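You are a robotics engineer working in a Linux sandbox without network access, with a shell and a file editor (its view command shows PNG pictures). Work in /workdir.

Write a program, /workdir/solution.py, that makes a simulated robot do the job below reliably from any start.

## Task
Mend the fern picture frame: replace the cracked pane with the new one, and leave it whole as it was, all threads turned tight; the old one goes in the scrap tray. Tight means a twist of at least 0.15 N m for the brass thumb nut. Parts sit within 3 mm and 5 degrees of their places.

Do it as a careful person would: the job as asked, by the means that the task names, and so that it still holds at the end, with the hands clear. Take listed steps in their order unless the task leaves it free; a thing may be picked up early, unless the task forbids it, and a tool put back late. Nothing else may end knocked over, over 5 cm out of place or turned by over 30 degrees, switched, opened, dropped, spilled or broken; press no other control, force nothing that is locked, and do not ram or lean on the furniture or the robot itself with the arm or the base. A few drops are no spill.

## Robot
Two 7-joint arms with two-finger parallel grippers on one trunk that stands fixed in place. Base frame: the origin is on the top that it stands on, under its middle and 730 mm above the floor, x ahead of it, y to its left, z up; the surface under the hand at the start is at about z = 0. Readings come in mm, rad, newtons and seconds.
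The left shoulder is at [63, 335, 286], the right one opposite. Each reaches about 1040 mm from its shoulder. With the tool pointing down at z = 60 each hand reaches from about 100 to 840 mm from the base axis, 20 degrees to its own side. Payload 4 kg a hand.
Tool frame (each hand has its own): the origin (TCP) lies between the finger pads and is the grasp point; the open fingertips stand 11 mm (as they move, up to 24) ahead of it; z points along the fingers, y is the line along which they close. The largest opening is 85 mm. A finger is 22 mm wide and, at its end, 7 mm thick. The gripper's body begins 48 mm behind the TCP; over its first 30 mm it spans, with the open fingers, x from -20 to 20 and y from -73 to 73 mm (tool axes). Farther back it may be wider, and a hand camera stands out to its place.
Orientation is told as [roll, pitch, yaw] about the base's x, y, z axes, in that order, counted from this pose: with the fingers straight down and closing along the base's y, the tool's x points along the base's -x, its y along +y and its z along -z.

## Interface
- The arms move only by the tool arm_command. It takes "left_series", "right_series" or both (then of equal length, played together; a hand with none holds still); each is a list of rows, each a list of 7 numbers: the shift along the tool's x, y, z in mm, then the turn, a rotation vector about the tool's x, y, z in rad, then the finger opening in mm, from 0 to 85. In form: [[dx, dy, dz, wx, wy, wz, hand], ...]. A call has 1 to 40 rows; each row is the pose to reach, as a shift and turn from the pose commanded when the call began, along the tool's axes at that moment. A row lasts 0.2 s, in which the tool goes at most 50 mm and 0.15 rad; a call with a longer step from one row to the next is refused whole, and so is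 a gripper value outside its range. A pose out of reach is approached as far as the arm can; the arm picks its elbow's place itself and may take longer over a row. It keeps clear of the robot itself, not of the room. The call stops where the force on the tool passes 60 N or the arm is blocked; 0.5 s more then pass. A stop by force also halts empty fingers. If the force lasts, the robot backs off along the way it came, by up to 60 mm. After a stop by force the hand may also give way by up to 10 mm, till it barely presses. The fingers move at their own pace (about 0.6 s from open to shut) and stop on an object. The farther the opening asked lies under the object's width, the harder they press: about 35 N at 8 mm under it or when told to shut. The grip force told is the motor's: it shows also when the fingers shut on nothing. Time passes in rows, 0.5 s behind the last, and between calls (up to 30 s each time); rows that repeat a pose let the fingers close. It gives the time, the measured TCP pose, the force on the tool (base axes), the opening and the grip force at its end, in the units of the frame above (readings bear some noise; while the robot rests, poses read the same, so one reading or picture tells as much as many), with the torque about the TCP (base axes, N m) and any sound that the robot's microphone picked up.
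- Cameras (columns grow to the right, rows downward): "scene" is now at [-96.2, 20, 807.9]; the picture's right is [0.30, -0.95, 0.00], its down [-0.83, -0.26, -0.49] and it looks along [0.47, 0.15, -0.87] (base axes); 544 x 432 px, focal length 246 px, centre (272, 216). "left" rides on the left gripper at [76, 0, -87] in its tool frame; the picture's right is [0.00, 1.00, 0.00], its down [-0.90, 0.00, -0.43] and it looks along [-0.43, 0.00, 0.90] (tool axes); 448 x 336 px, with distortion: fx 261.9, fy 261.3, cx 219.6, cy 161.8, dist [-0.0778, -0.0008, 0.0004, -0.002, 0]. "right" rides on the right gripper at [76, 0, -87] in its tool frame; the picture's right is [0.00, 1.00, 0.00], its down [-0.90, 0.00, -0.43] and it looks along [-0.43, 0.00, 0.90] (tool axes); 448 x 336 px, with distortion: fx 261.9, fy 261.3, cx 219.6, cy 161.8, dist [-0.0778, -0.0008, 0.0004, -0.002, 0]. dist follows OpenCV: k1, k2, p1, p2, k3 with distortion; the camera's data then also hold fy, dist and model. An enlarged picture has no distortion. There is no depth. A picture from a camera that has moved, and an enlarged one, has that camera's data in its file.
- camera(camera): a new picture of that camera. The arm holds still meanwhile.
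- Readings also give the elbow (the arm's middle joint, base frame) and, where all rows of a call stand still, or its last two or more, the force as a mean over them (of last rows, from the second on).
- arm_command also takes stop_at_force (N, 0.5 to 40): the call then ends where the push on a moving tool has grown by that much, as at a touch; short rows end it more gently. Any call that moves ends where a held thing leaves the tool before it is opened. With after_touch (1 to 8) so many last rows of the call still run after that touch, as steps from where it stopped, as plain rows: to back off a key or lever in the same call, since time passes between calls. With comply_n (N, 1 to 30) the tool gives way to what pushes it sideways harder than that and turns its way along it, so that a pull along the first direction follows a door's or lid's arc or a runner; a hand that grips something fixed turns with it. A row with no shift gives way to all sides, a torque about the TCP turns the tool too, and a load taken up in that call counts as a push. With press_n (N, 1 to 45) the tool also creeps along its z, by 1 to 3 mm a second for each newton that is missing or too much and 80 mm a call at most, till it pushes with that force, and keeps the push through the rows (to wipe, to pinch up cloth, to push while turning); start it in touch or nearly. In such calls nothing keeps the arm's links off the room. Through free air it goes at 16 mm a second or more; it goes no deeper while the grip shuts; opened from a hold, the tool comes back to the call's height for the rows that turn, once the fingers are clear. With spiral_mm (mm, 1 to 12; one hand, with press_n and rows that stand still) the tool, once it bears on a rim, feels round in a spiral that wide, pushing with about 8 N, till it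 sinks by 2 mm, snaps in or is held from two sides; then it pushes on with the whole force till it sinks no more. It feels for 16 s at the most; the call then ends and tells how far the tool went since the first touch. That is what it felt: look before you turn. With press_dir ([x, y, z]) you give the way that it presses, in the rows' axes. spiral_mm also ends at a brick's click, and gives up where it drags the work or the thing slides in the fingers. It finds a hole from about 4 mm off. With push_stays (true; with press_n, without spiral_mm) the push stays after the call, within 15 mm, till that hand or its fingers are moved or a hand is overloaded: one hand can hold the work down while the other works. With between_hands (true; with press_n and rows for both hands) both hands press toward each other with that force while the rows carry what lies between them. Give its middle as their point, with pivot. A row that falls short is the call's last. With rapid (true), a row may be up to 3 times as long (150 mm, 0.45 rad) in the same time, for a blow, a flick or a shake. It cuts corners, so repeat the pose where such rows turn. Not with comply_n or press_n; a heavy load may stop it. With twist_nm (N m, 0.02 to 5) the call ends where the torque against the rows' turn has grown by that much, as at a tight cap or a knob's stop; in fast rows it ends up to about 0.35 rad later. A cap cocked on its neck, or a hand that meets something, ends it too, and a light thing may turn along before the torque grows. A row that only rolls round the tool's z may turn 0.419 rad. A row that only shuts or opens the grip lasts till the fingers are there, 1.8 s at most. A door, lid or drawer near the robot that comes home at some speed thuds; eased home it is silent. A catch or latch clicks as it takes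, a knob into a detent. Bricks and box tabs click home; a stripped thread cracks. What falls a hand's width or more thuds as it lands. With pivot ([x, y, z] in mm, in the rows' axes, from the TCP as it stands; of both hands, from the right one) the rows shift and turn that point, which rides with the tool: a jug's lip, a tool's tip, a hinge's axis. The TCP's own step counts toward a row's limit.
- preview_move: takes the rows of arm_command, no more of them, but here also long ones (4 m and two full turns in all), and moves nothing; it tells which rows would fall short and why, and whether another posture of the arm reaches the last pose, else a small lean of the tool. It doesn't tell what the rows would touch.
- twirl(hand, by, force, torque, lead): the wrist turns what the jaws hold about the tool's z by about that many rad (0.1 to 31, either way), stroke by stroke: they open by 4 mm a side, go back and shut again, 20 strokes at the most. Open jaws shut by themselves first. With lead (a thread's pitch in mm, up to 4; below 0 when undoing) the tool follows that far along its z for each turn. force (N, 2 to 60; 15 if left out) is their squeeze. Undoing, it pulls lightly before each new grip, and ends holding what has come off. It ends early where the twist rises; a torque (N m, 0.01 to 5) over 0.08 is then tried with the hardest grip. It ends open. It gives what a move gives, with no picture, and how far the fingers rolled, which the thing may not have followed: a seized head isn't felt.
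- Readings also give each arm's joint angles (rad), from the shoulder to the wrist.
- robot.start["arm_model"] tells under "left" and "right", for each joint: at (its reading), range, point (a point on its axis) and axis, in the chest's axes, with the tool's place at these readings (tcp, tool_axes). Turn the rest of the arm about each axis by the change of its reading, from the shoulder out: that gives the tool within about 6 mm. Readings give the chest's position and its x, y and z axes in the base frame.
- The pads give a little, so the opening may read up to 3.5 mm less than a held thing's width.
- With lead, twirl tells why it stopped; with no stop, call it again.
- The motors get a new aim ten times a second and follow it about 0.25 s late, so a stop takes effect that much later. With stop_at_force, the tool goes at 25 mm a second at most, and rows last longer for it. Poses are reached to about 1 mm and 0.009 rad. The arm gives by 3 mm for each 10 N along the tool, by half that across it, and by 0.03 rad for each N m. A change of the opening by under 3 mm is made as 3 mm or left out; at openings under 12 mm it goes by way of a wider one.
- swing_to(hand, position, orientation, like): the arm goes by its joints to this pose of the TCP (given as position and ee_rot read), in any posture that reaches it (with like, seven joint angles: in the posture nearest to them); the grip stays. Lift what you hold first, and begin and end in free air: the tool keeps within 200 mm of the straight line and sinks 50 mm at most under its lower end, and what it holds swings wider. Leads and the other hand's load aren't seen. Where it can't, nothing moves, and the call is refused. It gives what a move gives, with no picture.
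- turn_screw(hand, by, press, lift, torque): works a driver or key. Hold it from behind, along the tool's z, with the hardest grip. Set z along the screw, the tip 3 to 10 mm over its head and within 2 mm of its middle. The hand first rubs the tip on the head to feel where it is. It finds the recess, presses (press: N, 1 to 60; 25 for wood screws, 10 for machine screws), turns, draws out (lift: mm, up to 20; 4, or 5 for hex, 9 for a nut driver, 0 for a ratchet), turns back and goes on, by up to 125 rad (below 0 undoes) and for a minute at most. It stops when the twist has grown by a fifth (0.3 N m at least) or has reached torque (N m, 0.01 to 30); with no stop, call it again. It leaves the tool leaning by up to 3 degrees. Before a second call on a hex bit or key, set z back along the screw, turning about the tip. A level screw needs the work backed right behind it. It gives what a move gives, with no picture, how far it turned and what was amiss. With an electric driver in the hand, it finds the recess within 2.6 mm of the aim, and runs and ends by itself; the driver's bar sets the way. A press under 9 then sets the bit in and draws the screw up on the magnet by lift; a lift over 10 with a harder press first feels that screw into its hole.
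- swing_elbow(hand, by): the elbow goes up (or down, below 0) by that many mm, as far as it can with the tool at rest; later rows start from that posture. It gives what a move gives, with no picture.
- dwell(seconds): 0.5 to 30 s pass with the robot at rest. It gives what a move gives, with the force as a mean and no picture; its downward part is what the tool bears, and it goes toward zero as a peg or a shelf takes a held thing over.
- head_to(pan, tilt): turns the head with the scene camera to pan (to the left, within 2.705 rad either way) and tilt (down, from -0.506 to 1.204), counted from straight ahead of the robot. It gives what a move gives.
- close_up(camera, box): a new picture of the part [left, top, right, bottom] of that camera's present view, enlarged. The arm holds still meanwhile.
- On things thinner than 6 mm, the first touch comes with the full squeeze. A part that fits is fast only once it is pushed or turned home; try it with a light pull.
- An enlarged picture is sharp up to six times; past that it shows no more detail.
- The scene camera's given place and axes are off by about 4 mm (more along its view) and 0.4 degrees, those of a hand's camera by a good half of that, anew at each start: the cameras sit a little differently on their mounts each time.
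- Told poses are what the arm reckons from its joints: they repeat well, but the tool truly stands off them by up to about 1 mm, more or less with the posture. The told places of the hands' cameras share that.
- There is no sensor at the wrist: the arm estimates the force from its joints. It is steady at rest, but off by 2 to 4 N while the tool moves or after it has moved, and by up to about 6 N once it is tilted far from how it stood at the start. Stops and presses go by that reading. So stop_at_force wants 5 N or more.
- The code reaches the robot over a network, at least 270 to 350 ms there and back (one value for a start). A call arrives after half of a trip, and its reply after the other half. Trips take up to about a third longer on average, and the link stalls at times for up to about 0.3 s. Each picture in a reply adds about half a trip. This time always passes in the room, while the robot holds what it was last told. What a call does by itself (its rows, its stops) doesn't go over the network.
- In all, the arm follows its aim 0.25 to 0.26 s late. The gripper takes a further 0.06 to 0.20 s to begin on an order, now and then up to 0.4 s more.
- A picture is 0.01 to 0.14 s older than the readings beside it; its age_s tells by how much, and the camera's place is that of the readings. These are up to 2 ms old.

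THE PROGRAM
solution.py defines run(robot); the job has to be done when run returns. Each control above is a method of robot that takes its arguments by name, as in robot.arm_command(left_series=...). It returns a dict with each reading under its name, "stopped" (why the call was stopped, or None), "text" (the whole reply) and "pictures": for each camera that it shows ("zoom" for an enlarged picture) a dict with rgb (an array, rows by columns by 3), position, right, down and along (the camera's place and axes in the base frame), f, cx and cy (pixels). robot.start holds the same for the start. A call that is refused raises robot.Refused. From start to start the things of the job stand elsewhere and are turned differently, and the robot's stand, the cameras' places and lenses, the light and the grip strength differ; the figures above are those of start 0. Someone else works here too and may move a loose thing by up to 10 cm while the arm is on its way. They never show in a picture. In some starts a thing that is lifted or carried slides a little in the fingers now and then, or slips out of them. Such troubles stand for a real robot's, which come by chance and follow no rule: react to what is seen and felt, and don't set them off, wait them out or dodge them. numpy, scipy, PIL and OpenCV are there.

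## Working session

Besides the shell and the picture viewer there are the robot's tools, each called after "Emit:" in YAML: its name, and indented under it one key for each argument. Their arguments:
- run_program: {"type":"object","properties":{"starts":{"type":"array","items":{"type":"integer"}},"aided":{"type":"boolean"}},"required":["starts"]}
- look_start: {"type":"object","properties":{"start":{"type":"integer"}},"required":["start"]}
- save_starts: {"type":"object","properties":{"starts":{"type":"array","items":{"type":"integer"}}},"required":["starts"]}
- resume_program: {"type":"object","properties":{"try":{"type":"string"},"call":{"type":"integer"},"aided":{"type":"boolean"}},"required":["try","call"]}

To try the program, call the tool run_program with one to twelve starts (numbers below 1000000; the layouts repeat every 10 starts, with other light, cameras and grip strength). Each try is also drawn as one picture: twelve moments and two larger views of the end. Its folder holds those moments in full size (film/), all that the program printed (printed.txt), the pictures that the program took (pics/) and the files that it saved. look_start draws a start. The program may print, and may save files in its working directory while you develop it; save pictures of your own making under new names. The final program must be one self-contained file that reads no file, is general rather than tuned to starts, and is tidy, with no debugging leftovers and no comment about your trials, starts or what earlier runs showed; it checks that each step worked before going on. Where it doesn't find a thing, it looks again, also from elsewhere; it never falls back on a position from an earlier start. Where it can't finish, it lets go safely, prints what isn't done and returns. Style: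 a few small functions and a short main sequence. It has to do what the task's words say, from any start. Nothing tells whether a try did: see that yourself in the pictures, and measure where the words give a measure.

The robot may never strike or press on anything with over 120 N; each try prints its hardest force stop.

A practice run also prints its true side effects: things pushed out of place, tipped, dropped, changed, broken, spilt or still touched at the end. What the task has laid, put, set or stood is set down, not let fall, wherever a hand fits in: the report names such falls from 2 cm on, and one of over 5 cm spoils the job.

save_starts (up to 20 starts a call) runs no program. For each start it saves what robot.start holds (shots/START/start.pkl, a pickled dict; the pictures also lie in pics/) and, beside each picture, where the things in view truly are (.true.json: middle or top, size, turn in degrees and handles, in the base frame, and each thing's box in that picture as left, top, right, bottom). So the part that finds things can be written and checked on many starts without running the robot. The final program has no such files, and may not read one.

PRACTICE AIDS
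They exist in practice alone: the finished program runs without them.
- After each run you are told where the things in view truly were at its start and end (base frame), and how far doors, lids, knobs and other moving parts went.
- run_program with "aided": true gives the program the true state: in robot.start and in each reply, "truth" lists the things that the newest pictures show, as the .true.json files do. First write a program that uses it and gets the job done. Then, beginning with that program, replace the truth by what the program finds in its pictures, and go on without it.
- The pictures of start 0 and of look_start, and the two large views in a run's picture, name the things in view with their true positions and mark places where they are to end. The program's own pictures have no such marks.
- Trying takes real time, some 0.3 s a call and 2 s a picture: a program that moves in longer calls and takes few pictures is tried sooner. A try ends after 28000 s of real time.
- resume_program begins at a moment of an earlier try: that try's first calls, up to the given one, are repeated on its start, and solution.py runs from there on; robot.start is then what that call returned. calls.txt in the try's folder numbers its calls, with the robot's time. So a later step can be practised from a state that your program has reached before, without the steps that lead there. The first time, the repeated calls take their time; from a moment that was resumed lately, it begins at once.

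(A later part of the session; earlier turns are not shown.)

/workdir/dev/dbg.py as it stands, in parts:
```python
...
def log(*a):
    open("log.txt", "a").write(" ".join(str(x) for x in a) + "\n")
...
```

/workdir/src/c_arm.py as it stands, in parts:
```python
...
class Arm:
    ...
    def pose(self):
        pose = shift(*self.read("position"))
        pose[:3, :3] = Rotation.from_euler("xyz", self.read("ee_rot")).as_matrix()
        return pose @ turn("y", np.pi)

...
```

Emit:
run_program:
  starts: [20,21,22,23,24,25,26,27,28,29]
  aided: true

```text
start 20: the program ran to its end; ended at 115 s after 63 calls; force stops 0; side effects: none; picture: runs/013_start20/film.png
truly, at the start (base frame, mm): fern picture middle [329.0, 172.0, 46.0], turned -111.0 degrees; new pane middle [239.0, 457.0, 66.0], turned -104.0 degrees; oak rim middle [329.0, 172.0, 77.0], turned -111.0 degrees; brass thumb nut middle [301.0, 276.0, 90.0], turned -111.0 degrees; brass thumb nut middle [239.0, 112.0, 90.0], turned -111.0 degrees; brass thumb nut middle [419.0, 232.0, 90.0], turned -111.0 degrees; brass thumb nut middle [357.0, 67.0, 90.0], turned -111.0 degrees; cracked pane middle [329.0, 172.0, 69.0], turned -111.0 degrees; scrap top [319.0, -119.0, 4.0], turned -82.0 degrees; glazing leaflet middle [603.0, -83.0, 133.0], turned -93.0 degrees; scrap tray middle [319.0, -119.0, 15.0], turned -82.0 degrees; easel leaflet middle [637.0, 431.0, 133.0], turned -90.0 degrees; felted block middle [239.0, 457.0, 32.0], turned -104.0 degrees; red team shirt middle [316.0, -389.0, 35.0], its own corners (two of the hem, then the upper outer ends) [[236.0, -383.0, 2.0], [315.0, -363.0, 1.0], [334.0, -487.0, 1.0], [256.0, -316.0, 3.0]], the middle of its top edge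 [408.0, -441.0, 2.0], 18% lying open
truly, at the end (base frame, mm): fern picture middle [329.0, 170.0, 46.0], turned -104.0 degrees; new pane middle [239.0, 457.0, 66.0], turned -104.0 degrees; oak rim middle [329.0, 170.0, 77.0], turned -104.0 degrees; brass thumb nut middle [288.0, 270.0, 90.0], turned -104.0 degrees; brass thumb nut middle [247.0, 99.0, 90.0], turned -104.0 degrees; brass thumb nut middle [411.0, 241.0, 90.0], turned -104.0 degrees; brass thumb nut middle [370.0, 69.0, 90.0], turned -104.0 degrees; cracked pane middle [329.0, 170.0, 69.0], turned -104.0 degrees; scrap top [319.0, -119.0, 4.0], turned -82.0 degrees; felted block middle [239.0, 457.0, 32.0], turned -104.0 degrees; scrap tray middle [319.0, -119.0, 15.0], turned -82.0 degrees; shipping label middle [183.0, 761.0, 75.0], turned -90.0 degrees; glazing leaflet middle [603.0, -83.0, 133.0], turned -93.0 degrees; easel leaflet middle [637.0, 431.0, 133.0], turned -90.0 degrees
retry slide_frame
retry make_room
retry slide_frame
retry make_room
retry slide_frame
retry make_room
retry slide_frame
retry make_room
Stopped: a step failed four times. Not done: make room; take nut 1 off; take nut 2 off; take nut 3 off; take nut 4 off; take the rim off; lay the cracked pane in the scrap tray; put the new pane on; put the rim on; turn nut 1 on tight; turn nut 2 on tight; turn nut 3 on tight; turn nut 4 on tight; slide the frame back.

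start 21: the program ran to its end; ended at 1583 s after 566 calls; force stops 0; side effects: none; picture: runs/013_start21/film.png
truly, at the start (base frame, mm): fern picture middle [291.0, 217.0, 46.0], turned -117.0 degrees; new pane middle [312.0, 544.0, 66.0], turned -93.0 degrees; oak rim middle [291.0, 217.0, 77.0], turned -117.0 degrees; brass thumb nut middle [275.0, 324.0, 90.0], turned -117.0 degrees; brass thumb nut middle [195.0, 168.0, 90.0], turned -117.0 degrees; brass thumb nut middle [387.0, 267.0, 90.0], turned -117.0 degrees; brass thumb nut middle [307.0, 110.0, 90.0], turned -117.0 degrees; cracked pane middle [291.0, 217.0, 69.0], turned -117.0 degrees; scrap top [334.0, -97.0, 4.0], turned -117.0 degrees; scrap tray middle [334.0, -97.0, 15.0], turned -117.0 degrees; glazing leaflet middle [631.0, -40.0, 133.0], turned -89.0 degrees; easel leaflet middle [637.0, 431.0, 133.0], turned -90.0 degrees; felted block middle [312.0, 544.0, 32.0], turned -93.0 degrees
truly, at the end (base frame, mm): fern picture middle [293.0, 222.0, 46.0], turned -115.0 degrees; new pane middle [292.0, 222.0, 69.0], turned -115.0 degrees; oak rim middle [293.0, 222.0, 77.0], turned -115.0 degrees; brass thumb nut middle [273.0, 328.0, 90.0], turned 56.0 degrees; brass thumb nut middle [198.0, 168.0, 90.0], turned 1.0 degrees; brass thumb nut middle [387.0, 275.0, 91.0], turned 163.0 degrees; brass thumb nut middle [313.0, 115.0, 90.0], turned 54.0 degrees; cracked pane middle [324.0, -117.0, 6.0], turned 63.0 degrees; scrap top [334.0, -98.0, 4.0], turned -117.0 degrees; felted block middle [312.0, 544.0, 32.0], turned -93.0 degrees; shipping label middle [183.0, 761.0, 75.0], turned -90.0 degrees; scrap tray middle [334.0, -98.0, 15.0], turned -117.0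 degrees; easel leaflet middle [637.0, 431.0, 133.0], turned -90.0 degrees
retry slide_frame
retry make_room
retry slide_frame
retry make_room
retry slide_frame
retry slide_frame
retry slide_frame
retry slide_frame
Stopped: a step failed four times. Not done: slide the frame back.

start 22: the program ran to its end; ended at 1538 s after 551 calls; force stops 0; side effects: none; picture: runs/013_start22/film.png
truly, at the start (base frame, mm): fern picture middle [253.0, 218.0, 46.0], turned -111.0 degrees; new pane middle [286.0, 538.0, 66.0], turned -95.0 degrees; oak rim middle [253.0, 218.0, 77.0], turned -111.0 degrees; brass thumb nut middle [227.0, 323.0, 90.0], turned -111.0 degrees; brass thumb nut middle [162.0, 159.0, 90.0], turned -111.0 degrees; brass thumb nut middle [344.0, 277.0, 90.0], turned -111.0 degrees; brass thumb nut middle [280.0, 113.0, 90.0], turned -111.0 degrees; cracked pane middle [253.0, 218.0, 69.0], turned -111.0 degrees; scrap top [331.0, -53.0, 4.0], turned -91.0 degrees; felted block middle [286.0, 538.0, 32.0], turned -95.0 degrees; easel leaflet middle [637.0, 431.0, 133.0], turned -90.0 degrees; glazing leaflet middle [554.0, -122.0, 133.0], turned -90.0 degrees; scrap tray middle [331.0, -53.0, 15.0], turned -91.0 degrees; shipping label middle [183.0, 761.0, 75.0], turned -90.0 degrees; label feeder middle [209.0, 761.0, 38.0], turned -90.0 degrees
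truly, at the end (base frame, mm): fern picture middle [254.0, 221.0, 46.0], turned -112.0 degrees; new pane middle [254.0, 220.0, 69.0], turned -112.0 degrees; oak rim middle [254.0, 223.0, 77.0], turned -112.0 degrees; brass thumb nut middle [229.0, 327.0, 91.0], turned -130.0 degrees; brass thumb nut middle [162.0, 164.0, 90.0], turned -140.0 degrees; brass thumb nut middle [346.0, 279.0, 90.0], turned 8.0 degrees; brass thumb nut middle [279.0, 116.0, 90.0], turned 60.0 degrees; cracked pane middle [331.0, -75.0, 6.0], turned 90.0 degrees; scrap top [330.0, -53.0, 4.0], turned -90.0 degrees; scrap tray middle [330.0, -53.0, 15.0], turned -90.0 degrees; felted block middle [286.0, 538.0, 32.0], turned -95.0 degrees; easel leaflet middle [637.0, 431.0, 133.0], turned -90.0 degrees; glazing leaflet middle [554.0, -122.0, 133.0], turned -90.0 degrees; label feeder middle [209.0, 761.0, 38.0], turned -90.0 degrees
retry slide_frame
retry make_room
retry slide_frame
retry slide_frame
retry slide_frame
retry slide_frame
Stopped: a step failed four times. Not done: slide the frame back.

start 23: the program ran to its end; ended at 1003 s after 387 calls; force stops 0; side effects: none; picture: runs/013_start23/film.png
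truly, at the start (base frame, mm): fern picture middle [331.0, 185.0, 46.0], turned -66.0 degrees; new pane middle [221.0, 462.0, 66.0], turned -87.0 degrees; oak rim middle [331.0, 185.0, 77.0], turned -66.0 degrees; brass thumb nut middle [237.0, 239.0, 90.0], turned -66.0 degrees; brass thumb nut middle [310.0, 79.0, 90.0], turned -66.0 degrees; brass thumb nut middle [352.0, 291.0, 90.0], turned -66.0 degrees; brass thumb nut middle [424.0, 131.0, 90.0], turned -66.0 degrees; cracked pane middle [331.0, 185.0, 69.0], turned -66.0 degrees; scrap top [308.0, -119.0, 4.0], turned -78.0 degrees; glazing leaflet middle [599.0, -54.0, 133.0], turned -88.0 degrees; scrap tray middle [308.0, -119.0, 15.0], turned -78.0 degrees; easel leaflet middle [637.0, 431.0, 133.0], turned -90.0 degrees; felted block middle [221.0, 462.0, 32.0], turned -87.0 degrees; red team shirt middle [316.0, -389.0, 35.0], its own corners (two of the hem, then the upper outer ends) [[236.0, -383.0, 2.0], [315.0, -363.0, 1.0], [334.0, -487.0, 1.0], [256.0, -316.0, 3.0]], the middle of its top edge [408.0, -441.0, 2.0], 18% lying open
truly, at the end (base frame, mm): fern picture middle [301.0, 169.0, 46.0], turned -66.0 degrees; new pane middle [301.0, 169.0, 69.0], turned -66.0 degrees; oak rim middle [302.0, 169.0, 77.0], turned -65.0 degrees; brass thumb nut middle [136.0, 229.0, 8.0], turned 112.0 degrees; brass thumb nut middle [210.0, 60.0, 8.0], turned 136.0 degrees; brass thumb nut middle [410.0, 260.0, 8.0], turned -56.0 degrees; brass thumb nut middle [451.0, 181.0, 8.0], turned -17.0 degrees; cracked pane middle [314.0, -140.0, 6.0], turned 102.0 degrees; scrap top [307.0, -119.0, 4.0], turned -78.0 degrees; felted block middle [221.0, 462.0, 32.0], turned -87.0 degrees; scrap tray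 middle [307.0, -119.0, 15.0], turned -78.0 degrees; label feeder middle [209.0, 761.0, 38.0], turned -90.0 degrees
retry put_on_rim
Stopped: the right arm did not get through. Not done: turn nut 1 on tight; turn nut 2 on tight; turn nut 3 on tight; turn nut 4 on tight; slide the frame back.

start 24: the program ran to its end; ended at 1523 s after 566 calls; force stops 0; side effects: none; picture: runs/013_start24/film.png
truly, at the start (base frame, mm): fern picture middle [200.0, 172.0, 46.0], turned -104.0 degrees; new pane middle [281.0, 525.0, 66.0], turned -61.0 degrees; oak rim middle [200.0, 172.0, 77.0], turned -104.0 degrees; brass thumb nut middle [159.0, 272.0, 90.0], turned -104.0 degrees; brass thumb nut middle [118.0, 101.0, 90.0], turned -104.0 degrees; brass thumb nut middle [282.0, 242.0, 90.0], turned -104.0 degrees; brass thumb nut middle [240.0, 71.0, 90.0], turned -104.0 degrees; cracked pane middle [200.0, 172.0, 69.0], turned -104.0 degrees; scrap top [321.0, -101.0, 4.0], turned -90.0 degrees; scrap tray middle [321.0, -101.0, 15.0], turned -90.0 degrees; glazing leaflet middle [586.0, -143.0, 133.0], turned -77.0 degrees; felted block middle [281.0, 525.0, 32.0], turned -61.0 degrees; easel leaflet middle [637.0, 431.0, 133.0], turned -90.0 degrees; shipping label middle [183.0, 761.0, 75.0], turned -90.0 degrees; label feeder middle [209.0, 761.0, 38.0], turned -90.0 degrees
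truly, at the end (base frame, mm): fern picture middle [293.0, 214.0, 46.0], turned -92.0 degrees; new pane middle [293.0, 214.0, 69.0], turned -92.0 degrees; oak rim middle [293.0, 215.0, 77.0], turned -92.0 degrees; brass thumb nut middle [233.0, 305.0, 90.0], turned 62.0 degrees; brass thumb nut middle [171.0, -20.0, 8.0], turned -114.0 degrees; brass thumb nut middle [359.0, 300.0, 90.0], turned -31.0 degrees; brass thumb nut middle [352.0, 124.0, 90.0], turned 52.0 degrees; cracked pane middle [322.0, -123.0, 6.0], turned 90.0 degrees; scrap top [321.0, -101.0, 4.0], turned -90.0 degrees; scrap tray middle [321.0, -101.0, 15.0], turned -90.0 degrees; glazing leaflet middle [586.0, -143.0, 133.0], turned -77.0 degrees; shipping label middle [183.0, 761.0, 75.0], turned -90.0 degrees; easel leaflet middle [637.0, 431.0, 133.0], turned -90.0 degrees; felted block middle [281.0, 525.0, 32.0], turned -61.0 degrees; label feeder middle [209.0, 761.0, 38.0], turned -90.0 degrees
retry slide_frame
retry make_room
retry put_on_rim
Stopped: a nut does not get tight. Not done: turn nut 3 on tight; turn nut 4 on tight; slide the frame back.

start 25: the program ran to its end; ended at 1482 s after 520 calls; force stops 0; side effects: none; picture: runs/013_start25/film.png
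truly, at the start (base frame, mm): fern picture middle [192.0, 193.0, 46.0], turned -88.0 degrees; new pane middle [271.0, 465.0, 66.0], turned -75.0 degrees; oak rim middle [192.0, 193.0, 77.0], turned -88.0 degrees; brass thumb nut middle [127.0, 279.0, 90.0], turned -88.0 degrees; brass thumb nut middle [132.0, 103.0, 90.0], turned -88.0 degrees; brass thumb nut middle [253.0, 283.0, 90.0], turned -88.0 degrees; brass thumb nut middle [258.0, 107.0, 90.0], turned -88.0 degrees; cracked pane middle [192.0, 193.0, 69.0], turned -88.0 degrees; scrap top [287.0, -112.0, 4.0], turned -108.0 degrees; red team shirt middle [316.0, -389.0, 35.0], its own corners (two of the hem, then the upper outer ends) [[236.0, -383.0, 2.0], [315.0, -363.0, 1.0], [334.0, -487.0, 1.0], [256.0, -316.0, 3.0]], the middle of its top edge [409.0, -441.0, 2.0], 18% lying open; easel leaflet middle [637.0, 431.0, 133.0], turned -90.0 degrees; felted block middle [271.0, 465.0, 32.0], turned -75.0 degrees; glazing leaflet middle [621.0, -24.0, 133.0], turned -86.0 degrees; scrap tray middle [287.0, -112.0, 15.0], turned -108.0 degrees; shipping label middle [183.0, 761.0, 75.0], turned -90.0 degrees; label feeder middle [209.0, 761.0, 38.0], turned -90.0 degrees
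truly, at the end (base frame, mm):

start 26: the program ran to its end; ended at 1463 s after 506 calls; force stops 0; side effects: none; picture: runs/013_start26/film.png
truly, at the start (base frame, mm): fern picture middle [196.0, 20.0, 46.0], turned -99.0 degrees; new pane middle [235.0, 339.0, 66.0], turned -98.0 degrees; oak rim middle [196.0, 20.0, 77.0], turned -99.0 degrees; brass thumb nut middle [147.0, 117.0, 90.0], turned -99.0 degrees; brass thumb nut middle [120.0, -57.0, 90.0], turned -99.0 degrees; brass thumb nut middle [271.0, 98.0, 90.0], turned -99.0 degrees; brass thumb nut middle [245.0, -76.0, 90.0], turned -99.0 degrees; cracked pane middle [196.0, 20.0, 69.0], turned -99.0 degrees; scrap top [285.0, -275.0, 4.0], turned -88.0 degrees; glazing leaflet middle [557.0, -205.0, 133.0], turned -85.0 degrees; easel leaflet middle [587.0, 281.0, 133.0], turned -90.0 degrees; scrap tray middle [285.0, -275.0, 15.0], turned -88.0 degrees; red team shirt middle [266.0, -539.0, 35.0], its own corners (two of the hem, then the upper outer ends) [[186.0, -533.0, 2.0], [265.0, -513.0, 1.0], [284.0, -637.0, 1.0], [206.0, -466.0, 3.0]], the middle of its top edge [358.0, -591.0, 2.0], 18% lying open; felted block middle [235.0, 339.0, 32.0], turned -98.0 degrees
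truly, at the end (base frame, mm): 
retry slide_frame
retry make_room

start 27: the program ran to its end; ended at 152 s after 43 calls; force stops 0; side effects: none; picture: runs/013_start27/film.png
truly, at the start (base frame, mm): fern picture middle [231.0, 278.0, 46.0], turned -68.0 degrees; new pane middle [281.0, 627.0, 66.0], turned -67.0 degrees; oak rim middle [231.0, 278.0, 77.0], turned -68.0 degrees; brass thumb nut middle [140.0, 336.0, 90.0], turned -68.0 degrees; brass thumb nut middle [205.0, 172.0, 90.0], turned -68.0 degrees; brass thumb nut middle [256.0, 383.0, 90.0], turned -68.0 degrees; brass thumb nut middle [322.0, 219.0, 90.0], turned -68.0 degrees; cracked pane middle [231.0, 278.0, 69.0], turned -68.0 degrees; scrap top [306.0, -23.0, 4.0], turned -70.0 degrees; easel leaflet middle [637.0, 531.0, 133.0], turned -90.0 degrees; red team shirt middle [316.0, -289.0, 35.0], its own corners (two of the hem, then the upper outer ends) [[236.0, -283.0, 2.0], [315.0, -263.0, 1.0], [334.0, -387.0, 1.0], [256.0, -216.0, 3.0]], the middle of its top edge [409.0, -341.0, 2.0], 18% lying open; felted block middle [281.0, 627.0, 32.0], turned -67.0 degrees; shipping label middle [183.0, 861.0, 75.0], turned -90.0 degrees; label feeder middle [209.0, 861.0, 38.0], turned -90.0 degrees; glazing leaflet middle [573.0, 55.0, 133.0], turned -90.0 degrees; scrap tray middle [306.0, -23.0, 15.0], turned -70.0 degrees
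truly, at the end (base frame, mm): fern picture middle [231.0, 278.0, 46.0], turned -68.0 degrees; new pane middle [281.0, 627.0, 66.0], turned -67.0 degrees; oak rim middle [231.0, 278.0, 77.0], turned -68.0 degrees; brass thumb nut middle [140.0, 336.0, 90.0], turned -68.0 degrees; brass thumb nut middle [205.0, 172.0, 90.0], turned -68.0 degrees; brass thumb nut middle [256.0, 383.0, 90.0], turned -68.0 degrees; brass thumb nut middle [322.0, 219.0, 90.0], turned -68.0 degrees; cracked pane middle [231.0, 278.0, 69.0], turned -68.0 degrees; scrap top [306.0, -23.0, 4.0], turned -70.0 degrees; red team shirt middle [316.0, -289.0, 35.0], its own corners (two of the hem, then the upper outer ends) [[236.0, -283.0, 2.0], [315.0, -263.0, 1.0], [334.0, -387.0, 1.0], [256.0, -216.0, 3.0]], the middle of its top edge [409.0, -341.0, 2.0], 18% lying open; shipping label middle [183.0, 861.0, 75.0], turned -90.0 degrees
Stopped: can't make out the pane. Not done: the whole job.

start 28: the program ran to its end; ended at 116 s after 65 calls; force stops 0; side effects: none; picture: runs/013_start28/film.png
truly, at the start (base frame, mm): fern picture middle [279.0, 266.0, 46.0], turned -119.0 degrees; new pane middle [302.0, 625.0, 66.0], turned -60.0 degrees; oak rim middle [279.0, 266.0, 77.0], turned -119.0 degrees; brass thumb nut middle [267.0, 373.0, 90.0], turned -119.0 degrees; brass thumb nut middle [182.0, 220.0, 90.0], turned -119.0 degrees; brass thumb nut middle [377.0, 312.0, 90.0], turned -119.0 degrees; brass thumb nut middle [292.0, 158.0, 90.0], turned -119.0 degrees; cracked pane middle [279.0, 266.0, 69.0], turned -119.0 degrees; scrap top [312.0, -39.0, 4.0], turned -83.0 degrees; glazing leaflet middle [603.0, 85.0, 133.0], turned -87.0 degrees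; scrap tray middle [312.0, -39.0, 15.0], turned -83.0 degrees; felted block middle [302.0, 625.0, 32.0], turned -60.0 degrees; easel leaflet middle [637.0, 531.0, 133.0], turned -90.0 degrees; red team shirt middle [316.0, -289.0, 35.0], its own corners (two of the hem, then the upper outer ends) [[236.0, -283.0, 2.0], [315.0, -263.0, 1.0], [334.0, -387.0, 1.0], [256.0, -216.0, 3.0]], the middle of its top edge [409.0, -341.0, 2.0], 18% lying open
truly, at the end (base frame, mm): fern picture middle [311.0, 244.0, 46.0], turned -83.0 degrees; new pane middle [302.0, 625.0, 66.0], turned -60.0 degrees; oak rim middle [311.0, 244.0, 77.0], turned -83.0 degrees; brass thumb nut middle [237.0, 324.0, 90.0], turned -83.0 degrees; brass thumb nut middle [259.0, 149.0, 90.0], turned -83.0 degrees; brass thumb nut middle [363.0, 339.0, 90.0], turned -83.0 degrees; brass thumb nut middle [384.0, 164.0, 90.0], turned -83.0 degrees; cracked pane middle [311.0, 244.0, 69.0], turned -83.0 degrees; scrap top [312.0, -39.0, 4.0], turned -83.0 degrees; scrap tray middle [312.0, -39.0, 15.0], turned -83.0 degrees; glazing leaflet middle [603.0, 85.0, 133.0], turned -87.0 degrees; shipping label middle [183.0, 861.0, 75.0], turned -90.0 degrees; felted block middle [302.0, 625.0, 32.0], turned -60.0 degrees
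retry slide_frame
retry make_room
retry slide_frame
retry make_room
retry slide_frame
retry make_room
retry slide_frame
retry make_room
Stopped: a step failed four times. Not done: make room; take nut 1 off; take nut 2 off; take nut 3 off; take nut 4 off; take the rim off; lay the cracked pane in the scrap tray; put the new pane on; put the rim on; turn nut 1 on tight; turn nut 2 on tight; turn nut 3 on tight; turn nut 4 on tight; slide the frame back.

start 29: the program ran to its end; ended at 1531 s after 529 calls; force stops 0; side effects: none; picture: runs/013_start29/film.png
truly, at the start (base frame, mm): fern picture middle [183.0, -13.0, 46.0], turned -104.0 degrees; new pane middle [280.0, 277.0, 66.0], turned -112.0 degrees; oak rim middle [183.0, -13.0, 77.0], turned -104.0 degrees; brass thumb nut middle [144.0, 88.0, 90.0], turned -104.0 degrees; brass thumb nut middle [100.0, -82.0, 90.0], turned -104.0 degrees; brass thumb nut middle [266.0, 57.0, 90.0], turned -104.0 degrees; brass thumb nut middle [222.0, -114.0, 90.0], turned -104.0 degrees; cracked pane middle [183.0, -13.0, 69.0], turned -104.0 degrees; scrap top [315.0, -300.0, 4.0], turned -71.0 degrees; glazing leaflet middle [608.0, -266.0, 133.0], turned -92.0 degrees; red team shirt middle [316.0, -589.0, 35.0], its own corners (two of the hem, then the upper outer ends) [[236.0, -583.0, 2.0], [315.0, -563.0, 1.0], [334.0, -687.0, 1.0], [256.0, -516.0, 3.0]], the middle of its top edge [408.0, -641.0, 2.0], 18% lying open; easel leaflet middle [637.0, 231.0, 133.0], turned -90.0 degrees; scrap tray middle [315.0, -300.0, 15.0], turned -71.0 degrees; felted block middle [280.0, 277.0, 32.0], turned -112.0 degrees
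truly, at the end (base frame, mm): fern picture middle [181.0, -12.0, 46.0], turned -104.0 degrees; new pane middle [181.0, -12.0, 69.0], turned -104.0 degrees; oak rim middle [182.0, -12.0, 77.0], turned -104.0 degrees; brass thumb nut middle [141.0, 89.0, 90.0], turned 47.0 degrees; brass thumb nut middle [99.0, -82.0, 91.0], turned 119.0 degrees; brass thumb nut middle [263.0, 58.0, 90.0], turned 22.0 degrees; brass thumb nut middle [221.0, -113.0, 90.0], turned 78.0 degrees; cracked pane middle [322.0, -296.0, 6.0], turned 109.0 degrees; scrap top [312.0, -278.0, 4.0], turned -70.0 degrees; shipping label middle [183.0, 561.0, 75.0], turned -90.0 degrees; glazing leaflet middle [608.0, -266.0, 133.0], turned -92.0 degrees; scrap tray middle [312.0, -278.0, 15.0], turned -70.0 degrees; label feeder middle [209.0, 561.0, 38.0], turned -90.0 degrees; red tape gun middle [247.0, 705.0, 29.0], turned 2.0 degrees
retry put_on_nut 2
```

```bash
cd /workdir; ./lg 013_20 "step make_room" 130 | grep -v " T \|checkpoint" | head -32; echo; ./lg 013_21 "step slide_frame" 130 | grep -v " T \(brass\|oak\|new\|crack\)\|checkpoint" | tail -62 | head -36
```

```text
=== step make_room
=== step slide_frame
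20 arm_c r 14 t 55.2 [291.8,188.6,191.5] [0.7,0.2,1.4] [0.04,0.1,0.15] 85.1 0.0 [ 1.1  0.7 -0.2  1.2  0.1  1.2 -0.1]  
   > fit 1.0 [328.96 171.7   70.91   0.     0.    69.17]
22 arm_c r 2 t 57.4 [267.3,195.5,126.8] [1.8,-0.2,0.7] [0.09,0.19,-0.02] 44.0 0.0 [ 1.1  0.8 -0.1  1.3  0.1  1.1 -0.1]  
23 arm_c r 6 stop_at_force=12 t 59.5 [267.1,195.4,96.6] [1.4,-0.8,1.9] [0.19,0.22,0.08] 44.0 0.1 [ 1.1  0.8 -0.1  1.3  0.1  1.  -0
24 arm_c r 1 t 60.9 [267.4,195.4,97.1] [1.4,-0.7,2.5] [-0.04,-0.02,0.03] 28.0 36.9 [ 1.1  0.8 -0.1  1.3  0.1  1.  -0.1]  
25 arm_c r 8 t 63.3 [264.5,185.8,97.5] [0.1,-0.3,2.2] [-0.05,0.44,-0.86] 28.8 38.8 [ 1.1  0.8 -0.2  1.4  0.1  1.   0.1]  
26 arm_c r 1 t 64.5 [264.5,186.8,97.3] [1.1,-1.5,0.8] [0.41,0.13,0.0] 43.5 0.0 [ 1.1  0.8 -0.2  1.4  0.1  1.   0.1]  
27 arm_c r 4 t 66.1 [264.4,186.1,160.0] [1.5,1.5,1.3] [-0.05,0.02,-0.09] 43.5 0.1 [ 1.1  0.7 -0.2  1.3  0.1  1.1  0.1]  
28 arm_c r 2 t 67.3 [289.9,181.2,191.5] [1.4,0.6,0.4] [-0.11,0.21,0.04] 85.1 0.0 [ 1.   0.7 -0.2  1.2  0.1  1.2  0.1]  
   > fit 1.0 [328.44 169.9   70.87   0.     0.    75.65]
=== FAILED slide_frame
=== FAILED make_room
=== step make_room
=== step slide_frame
30 arm_c r 1 t 68.9 [290.4,180.0,190.9] [1.3,-0.7,1.0] [0.25,0.17,-0.01] 85.1 0.1 [ 1.1  0.7 -0.2  1.2  0.1  1.2  0. ]  
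   > fit 1.0 [328.54 169.72  71.01   0.     0.    75.63]
32 arm_c r 2 t 71.2 [264.4,186.5,127.4] [1.1,-0.4,1.4] [0.13,0.22,-0.09] 44.5 0.0 [ 1.1  0.8 -0.2  1.4  0.1  1.   0. ]  
33 arm_c r 6 stop_at_force=12 t 73.2 [264.5,186.2,96.8] [1.7,0.1,0.8] [0.05,0.2,0.02] 44.5 0.0 [ 1.1  0.8 -0.2  1.4  0.1  1.   0. 
34 arm_c r 1 t 74.4 [264.9,186.1,97.3] [2.5,0.4,1.8] [-0.3,0.11,-0.08] 28.0 36.0 [ 1.1  0.8 -0.2  1.4  0.1  1.   0. ]  
35 arm_c r 4 t 76.0 [264.9,185.5,97.0] [0.4,-2.1,0.6] [0.17,-0.18,-1.12] 28.5 36.2 [ 1.1  0.8 -0.2  1.4  0.2  1.   0.1]  
36 arm_c r 1 t 77.2 [264.7,186.3,97.1] [0.7,0.2,0.9] [0.1,0.13,0.1] 44.5 0.0 [ 1.1  0.8 -0.2  1.4  0.2  1.   0.1]  
37 arm_c r 4 t 78.8 [264.6,185.7,159.6] [1.3,-0.3,0.3] [0.17,0.16,-0.06] 44.5 0.1 [ 1.1  0.7 -0.2  1.3  0.1  1.1  0.1]  
38 arm_c r 2 t 80.6 [289.9,181.2,190.9] [1.9,0.4,0.7] [0.04,0.27,-0.02] 85.1 0.0 [ 1.   0.7 -0.2  1.2  0.1  1.2  0.1]  
   > fit 1.0 [328.58 169.93  70.89   0.     0.    76.32]
=== FAILED slide_frame
=== FAILED make_room
=== step make_room
=== step slide_frame
40 arm_c r 1 t 82.2 [290.0,179.3,191.1] [1.7,-0.5,0.4] [0.08,0.16,-0.05] 85.1 0.0 [ 1.1  0.7 -0.2  1.2  0.1  1.2  0.1]  
   > fit 0.99 [328.66 169.7   71.05   0.     0.    76.32]

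515 arm_c r 11 twist_nm=0.3 t 1488.4 [245.2,143.8,110.6] [-1.8,-0.4,2.3] [-0.17,0.03,-0.05] 22.8 42.7 [ 1.8  0.9  1.1  1.6 -0.9  1
516 arm_c r 11 t 1493.1 [246.7,143.6,110.0] [0.7,0.2,1.8] [0.07,0.0,-0.14] 31.6 0.2 [ 0.6  1.  -1.1  1.5  0.9  1.2  1.4]  
517 arm_c r 1 t 1494.5 [246.2,143.4,111.1] [0.7,-1.2,2.5] [0.07,0.03,0.05] 22.8 36.8 [ 0.6  1.  -1.1  1.5  0.9  1.2  1.4]  
518 arm_c r 11 twist_nm=0.3 t 1498.2 [246.7,144.3,110.2] [1.4,2.6,1.5] [-0.17,-0.02,-0.15] 22.4 42.1 [ 1.4  0.7  0.4  1.6 -0.3  0.
   nut [([245.0, 143.0, 90.0], 29.0, 0)]
519 twirl r 0 by=1.5 force=30 torque=0.4 lead=1.0 t 1509.7 [246.6,144.1,110.0] [1.9,0.6,0.4] [0.0,0.22,0.04] 33.2 0.1 [ 1.4  0.7  
   nut [([245.0, 143.0, 90.0], 28.0, 0)]
520 arm_c r 1 t 1511.3 [246.6,144.2,110.0] [1.8,0.6,0.4] [-0.01,0.19,0.03] 36.0 0.1 [ 1.4  0.7  0.4  1.6 -0.3  0.9 -0.2]  
=== step slide_frame
521 arm_c r 3 t 1512.8 [246.4,144.2,160.8] [-0.3,-0.2,0.1] [0.02,0.0,-0.12] 36.0 0.0 [ 1.4  0.6  0.4  1.5 -0.3  1.1 -0.2]  
522 arm_c r 6 t 1514.8 [267.2,231.9,190.7] [1.0,-0.3,1.5] [0.06,0.08,-0.16] 85.2 0.1 [ 1.3  0.8  0.2  1.1 -0.1  1.3  0.4]  
   > fit 1.0 [304.75 232.9   70.95   0.     0.    91.89]
524 arm_c r 2 t 1517.1 [238.5,230.8,127.5] [0.4,-0.3,-0.1] [0.1,0.03,0.0] 43.5 0.1 [ 1.3  0.8  0.2  1.2 -0.1  1.1  0.4]  
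525 arm_c r 6 stop_at_force=12 t 1519.1 [239.0,230.9,97.2] [1.4,0.0,2.3] [0.14,0.25,0.1] 43.5 0.0 [ 1.3  0.9  0.2  1.2 -0.1  1.1  
526 arm_c r 1 t 1521.3 [239.3,230.9,97.6] [3.5,-0.5,3.1] [-0.2,-0.03,-0.21] 28.1 41.4 [ 1.3  0.8  0.2  1.2 -0.1  1.1  0.4]  
527 arm_c r 24 t 1527.1 [233.2,248.7,98.2] [2.8,1.8,4.5] [-0.19,-0.14,1.2] 28.7 43.4 [ 1.4  0.9  0.3  1.2 -0.2  1.1  0. ]  
528 arm_c r 1 t 1528.5 [233.1,248.5,96.9] [1.8,0.3,1.6] [0.11,0.21,-0.09] 44.4 0.1 [ 1.4  0.9  0.3  1.2 -0.3  1.1 -0. ]  
529 arm_c r 4 t 1530.2 [232.6,248.4,160.2] [2.0,-0.6,1.4] [-0.01,0.27,-0.09] 44.4 0.1 [ 1.4  0.8  0.3  1.1 -0.2  1.2 -0. ]  
530 arm_c r 2 t 1532.1 [256.7,235.9,190.6] [1.0,0.3,2.6] [0.09,0.1,-0.16] 85.2 0.0 [ 1.4  0.8  0.3  1.1 -0.2  1.3 -0. ]  
   > fit 1.0 [293.53 222.65  71.11   0.     0.    66.25]
=== FAILED slide_frame
=== step slide_frame
532 arm_c r 1 t 1533.7 [257.3,238.9,191.7] [1.5,-0.3,2.0] [0.08,0.13,-0.18] 85.2 0.0 [ 1.4  0.8  0.3  1.  -0.2  1.3  0. ]  
   > fit 1.0 [293.21 222.7   71.02   0.     0.    66.24]
534 arm_c r 2 t 1536.0 [232.2,249.0,127.2] [2.3,0.1,2.1] [0.11,0.35,-0.05] 44.4 0.0 [ 1.4  0.9  0.3  1.1 -0.2  1.2  0. ]  
535 arm_c r 6 stop_at_force=12 t 1538.0 [232.5,249.6,97.3] [1.1,-0.6,1.5] [0.2,0.16,0.03] 44.4 0.0 [ 1.4  0.9  0.3  1.2 -0.2  1.1 
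536 arm_c r 1 t 1539.5 [233.3,249.1,97.5] [2.8,-1.9,1.1] [0.52,0.16,0.02] 28.1 39.0 [ 1.4  0.9  0.3  1.2 -0.2  1.1  0. ]  
537 arm_c r 4 t 1541.1 [233.3,249.6,97.5] [2.1,0.4,0.9] [0.5,-0.04,0.78] 28.4 39.3 [ 1.4  0.9  0.3  1.2 -0.3  1.1  0. ]  
538 arm_c r 1 t 1542.3 [233.4,248.7,97.6] [0.3,0.0,0.8] [-0.02,0.08,0.12] 44.4 0.2 [ 1.4  0.9  0.3  1.2 -0.3  1.1 -0. ]  
539 arm_c r 4 t 1544.0 [233.4,248.3,160.7] [0.8,-0.2,2.2] [0.0,0.1,0.04] 44.4 0.2 [ 1.4  0.8  0.3  1.1 -0.2  1.2 -0. ]  
540 arm_c r 2 t 1545.8 [256.8,236.5,191.8] [1.1,-0.1,0.6] [0.02,0.14,0.02] 85.2 0.0 [ 1.4  0.8  0.3  1.1 -0.2  1.3 -0. ]  
   > fit 1.0 [292.78 222.34  71.07   0.     0.    65.03]
=== FAILED slide_frame
=== step slide_frame
542 arm_c r 1 t 1547.4 [256.8,239.6,191.5] [2.3,-0.6,0.4] [0.13,0.22,-0.1] 85.2 0.0 [ 1.4  0.8  0.3  1.1 -0.2  1.3 -0. ]  
   > fit 1.0 [292.93 222.    71.25   0.     0.    65.03]
```

```bash
cd /workdir && for s in 21 22 25 26 29; do grep -B2 -A1 "twirl" <(grep -v "   T " runs/013_start$s/log.txt) | sed -E 's/\[ ?-?[0-9]\.[0-9]? [^]]*\]//; s/by=1.5 force=30//; s/stopped in row//; s/the torque grew by the amount asked/TQ/' | grep -v "^--" | cut -c1-260 | head -$([ $s = 21 ] && echo 16 || echo 0); done; for s in 22 25 26 29; do grep -B1 -A1 twirl <(grep -v "   T " runs/013_start$s/log.txt) | grep -v "^--" | sed -E 's/.*(torque=[0-9.]+).*(\[.fingers.*)/\1 \2/; s/.*, ([0-9.]+)\], (-?[0-9.]+),.*/\1 \2/' | paste - - - | cut -c1-200; done
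```

```text
367 arm_c r 11 twist_nm=0.3 t 1044.2 [237.6,318.4,110.4] [0.3,-0.3,-0.4] [0.1,0.17,-0.34] 22.4 40.5   6 (right hand): TQ; the commanded pose is now the measured one ['stopped in row 6 (right hand): the torque grew by the amount asked; the commanded pose is now
   nut [([238.0, 318.0, 90.0], 84.0, 0)]
368 twirl r 0  torque=0.15 lead=1.0 t 1055.9 [237.7,318.3,110.3] [1.2,-0.8,1.8] [0.06,0.17,0.03] 32.8 0.0  the twist at the wrist rose to the torque asked for ['fingers rolled: 0.017', 'strokes: 2', 'stopped: the twist at the wrist rose to the torque asked for
   nut [([238.0, 318.0, 90.0], 84.0, 0)]
415 arm_c l 11 twist_nm=0.3 t 1193.8 [362.7,325.4,111.1] [0.0,0.7,-1.2] [-0.2,0.25,0.16] 21.9 42.8   7 (left hand): TQ; the commanded pose is now the measured one ['stopped in row 7 (left hand): the torque grew by the amount asked; the commanded pose is now th
   nut [([365.0, 325.0, 91.0], -84.0, 0)]
416 twirl l 0  torque=0.2 lead=1.0 t 1201.2 [364.9,326.9,110.9] [0.2,0.4,0.5] [-0.12,0.06,0.23] 34.0 0.0   ['fingers rolled: 1.501', 'strokes: 2']
   nut [([365.0, 325.0, 91.0], -169.0, 0)]
468 arm_c r 11 twist_nm=0.3 t 1353.8 [372.8,148.8,110.3] [3.5,-1.1,-0.2] [0.27,0.32,-0.45] 22.8 43.2   5 (right hand): TQ; the commanded pose is now the measured one ['stopped in row 5 (right hand): the torque grew by the amount asked; the commanded pose is no
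   nut [([372.0, 149.0, 90.0], 81.0, 0)]
469 twirl r 0  torque=0.3 lead=1.0 t 1365.2 [372.3,149.2,109.8] [-0.9,-0.8,1.1] [0.03,-0.17,-0.12] 34.0 0.0  the twist at the wrist rose to the torque asked for ['fingers rolled: 0.035', 'strokes: 2', 'stopped: the twist at the wrist rose to the torque asked f
   nut [([372.0, 149.0, 90.0], 82.0, 0)]
518 arm_c r 11 twist_nm=0.3 t 1498.2 [246.7,144.3,110.2] [1.4,2.6,1.5] [-0.17,-0.02,-0.15] 22.4 42.1   8 (right hand): TQ; the commanded pose is now the measured one ['stopped in row 8 (right hand): the torque grew by the amount asked; the commanded pose is no
   nut [([245.0, 143.0, 90.0], 29.0, 0)]
519 twirl r 0  torque=0.4 lead=1.0 t 1509.7 [246.6,144.1,110.0] [1.9,0.6,0.4] [0.0,0.22,0.04] 33.2 0.1  the twist at the wrist rose to the torque asked for ['fingers rolled: 0.017', 'strokes: 2', 'stopped: the twist at the wrist rose to the torque asked for']
   nut [([245.0, 143.0, 90.0], 28.0, 0)]
91.0 -23.0	torque=0.15 ['fingers rolled: 1.501', 'strokes: 2']	91.0 -108.0
90.0 30.0	torque=0.2 ['fingers rolled: 0.017', 'strokes: 2', 'stopped: the twist at the wrist rose to the torque asked for']	90.0 30.0
90.0 82.0	torque=0.3 ['fingers rolled: 1.501', 'strokes: 3']	90.0 81.0
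90.0 -115.0	torque=0.4 ['fingers rolled: 1.484', 'strokes: 2', 'stopped: the twist at the wrist rose to the torque asked for']	90.0 -119.0
   nut []	torque=0.15 ['fingers rolled: 0.0', 'strokes: 2', 'stopped: the twist at the wrist rose to the torque asked for']	   nut []
   nut []	torque=0.2 ['fingers rolled: 1.501', 'strokes: 2']	   nut []
   nut []	torque=0.3 ['fingers rolled: 1.501', 'strokes: 2']	   nut []
   nut []	torque=0.4 ['fingers rolled: 1.501', 'strokes: 2']	   nut []
   nut []	torque=0.15 ['fingers rolled: 0.017', 'strokes: 2', 'stopped: the twist at the wrist rose to the torque asked for']	   nut []
   nut []	torque=0.2 ['fingers rolled: 0.035', 'strokes: 2', 'stopped: the twist at the wrist rose to the torque asked for']	   nut []
   nut []	torque=0.3 ['fingers rolled: 1.501', 'strokes: 2']	   nut []
   nut []	torque=0.4 ['fingers rolled: 1.501', 'strokes: 2']	   nut []
90.0 57.0	torque=0.15 ['fingers rolled: 0.017', 'strokes: 2', 'stopped: the twist at the wrist rose to the torque asked for']	90.0 57.0
90.0 31.0	torque=0.2 ['fingers rolled: 0.017', 'strokes: 2', 'stopped: the twist at the wrist rose to the torque asked for']	90.0 31.0
90.0 96.0	torque=0.3 ['fingers rolled: 1.501', 'strokes: 3']	90.0 87.0
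91.0 -146.0	torque=0.4 ['fingers rolled: 1.501', 'strokes: 2']	91.0 128.0
```

```bash
cd /workdir && cat > lq <<'E'
#!/bin/bash
# lq run from to : compact log between call numbers
awk -v a=$2 -v b=$3 '/^[0-9]+ /{n=$1} n>=a&&n<=b' runs/${1/_/_*}/log.txt | grep -v "^[0-9]* close_up\|^  File\|^    [a-z~]\|^     *[~^]\|checkpoint\|^Traceback\|^$" | sed -E "s/ \[ ?-?[0-9]\.[0-9]? +-?[0-9]\.[0-9]? +-?[0-9]\.[0-9]? +-?[0-9]\.[0-9]? [^]]*\]/${J:+&}/; s/; the commanded pose.*//; s/arm_c //; s/stop_at_force/sf/; s/ +/ /g; s/brass thumb //" | cut -c1-${4:-170}
E
chmod +x lq; grep -n "=== \(FAILED\|RAISED\|step put\)" -B1 runs/013_start{23,24,29}/log.txt | grep -v "^--" | cut -c1-110 | grep -v "slide\|make_room" | head -50
```

```text
runs/013_start23/log.txt-372-=== checkpoint 214 after call 214
runs/013_start23/log.txt:373:=== step put_on_new_pane
runs/013_start23/log.txt-438-=== checkpoint 260 after call 260
runs/013_start23/log.txt:439:=== step put_on_rim
runs/013_start23/log.txt-530-   > fit 1.0 [419.66 416.3    0.04   0.     0.    84.49]
runs/013_start23/log.txt:531:=== FAILED put_on_rim
runs/013_start23/log.txt-532-=== checkpoint 328 after call 328
runs/013_start23/log.txt:533:=== step put_on_rim
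runs/013_start23/log.txt-584-=== checkpoint 361 after call 361
runs/013_start23/log.txt:585:=== step put_on_nut 0
runs/013_start23/log.txt-619-      T brass thumb nut [136. 229.   8.] 112.0 0
runs/013_start23/log.txt:620:=== RAISED put_on_nut Unfinished('the right arm did not get through')
runs/013_start24/log.txt-69-   > fit 1.0 [289.02 211.72  71.19   0.     0.    88.06]
runs/013_start24/log.txt-392-=== checkpoint 225 after call 225
runs/013_start24/log.txt:393:=== step put_on_new_pane
runs/013_start24/log.txt-452-=== checkpoint 265 after call 265
runs/013_start24/log.txt:453:=== step put_on_rim
runs/013_start24/log.txt-542-   > fit 0.95 [104.16 113.65   0.23   0.     0.   117.92]
runs/013_start24/log.txt:543:=== FAILED put_on_rim
runs/013_start24/log.txt-544-=== checkpoint 334 after call 334
runs/013_start24/log.txt:545:=== step put_on_rim
runs/013_start24/log.txt-614-=== checkpoint 385 after call 385
runs/013_start24/log.txt:615:=== step put_on_nut 0
runs/013_start24/log.txt-675-=== checkpoint 431 after call 431
runs/013_start24/log.txt:676:=== step put_on_nut 1
runs/013_start24/log.txt-743-=== checkpoint 481 after call 481
runs/013_start24/log.txt:744:=== step put_on_nut 2
runs/013_start24/log.txt-839-561 arm_c r 11 twist_nm=0.3 t 1513.2 [350.9,123.9,113.4] [-1.4,2.2,-0.1] [0.07,-0
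runs/013_start24/log.txt:840:=== RAISED put_on_nut Unfinished('a nut does not get tight')
runs/013_start29/log.txt-382-=== checkpoint 220 after call 220
runs/013_start29/log.txt:383:=== step put_on_new_pane
runs/013_start29/log.txt-446-=== checkpoint 263 after call 263
runs/013_start29/log.txt:447:=== step put_on_rim
runs/013_start29/log.txt-482-=== checkpoint 284 after call 284
runs/013_start29/log.txt:483:=== step put_on_nut 0
runs/013_start29/log.txt-547-=== checkpoint 333 after call 333
runs/013_start29/log.txt:548:=== step put_on_nut 1
runs/013_start29/log.txt-618-=== checkpoint 386 after call 386
runs/013_start29/log.txt:619:=== step put_on_nut 2
runs/013_start29/log.txt-661-   > nuts_seen [array([349.68, -58.41,   0.  ])]
runs/013_start29/log.txt:662:=== FAILED put_on_nut 2
runs/013_start29/log.txt-663-=== checkpoint 416 after call 416
runs/013_start29/log.txt:664:=== step put_on_nut 2
runs/013_start29/log.txt-728-=== checkpoint 466 after call 466
runs/013_start29/log.txt:729:=== step put_on_nut 3
```

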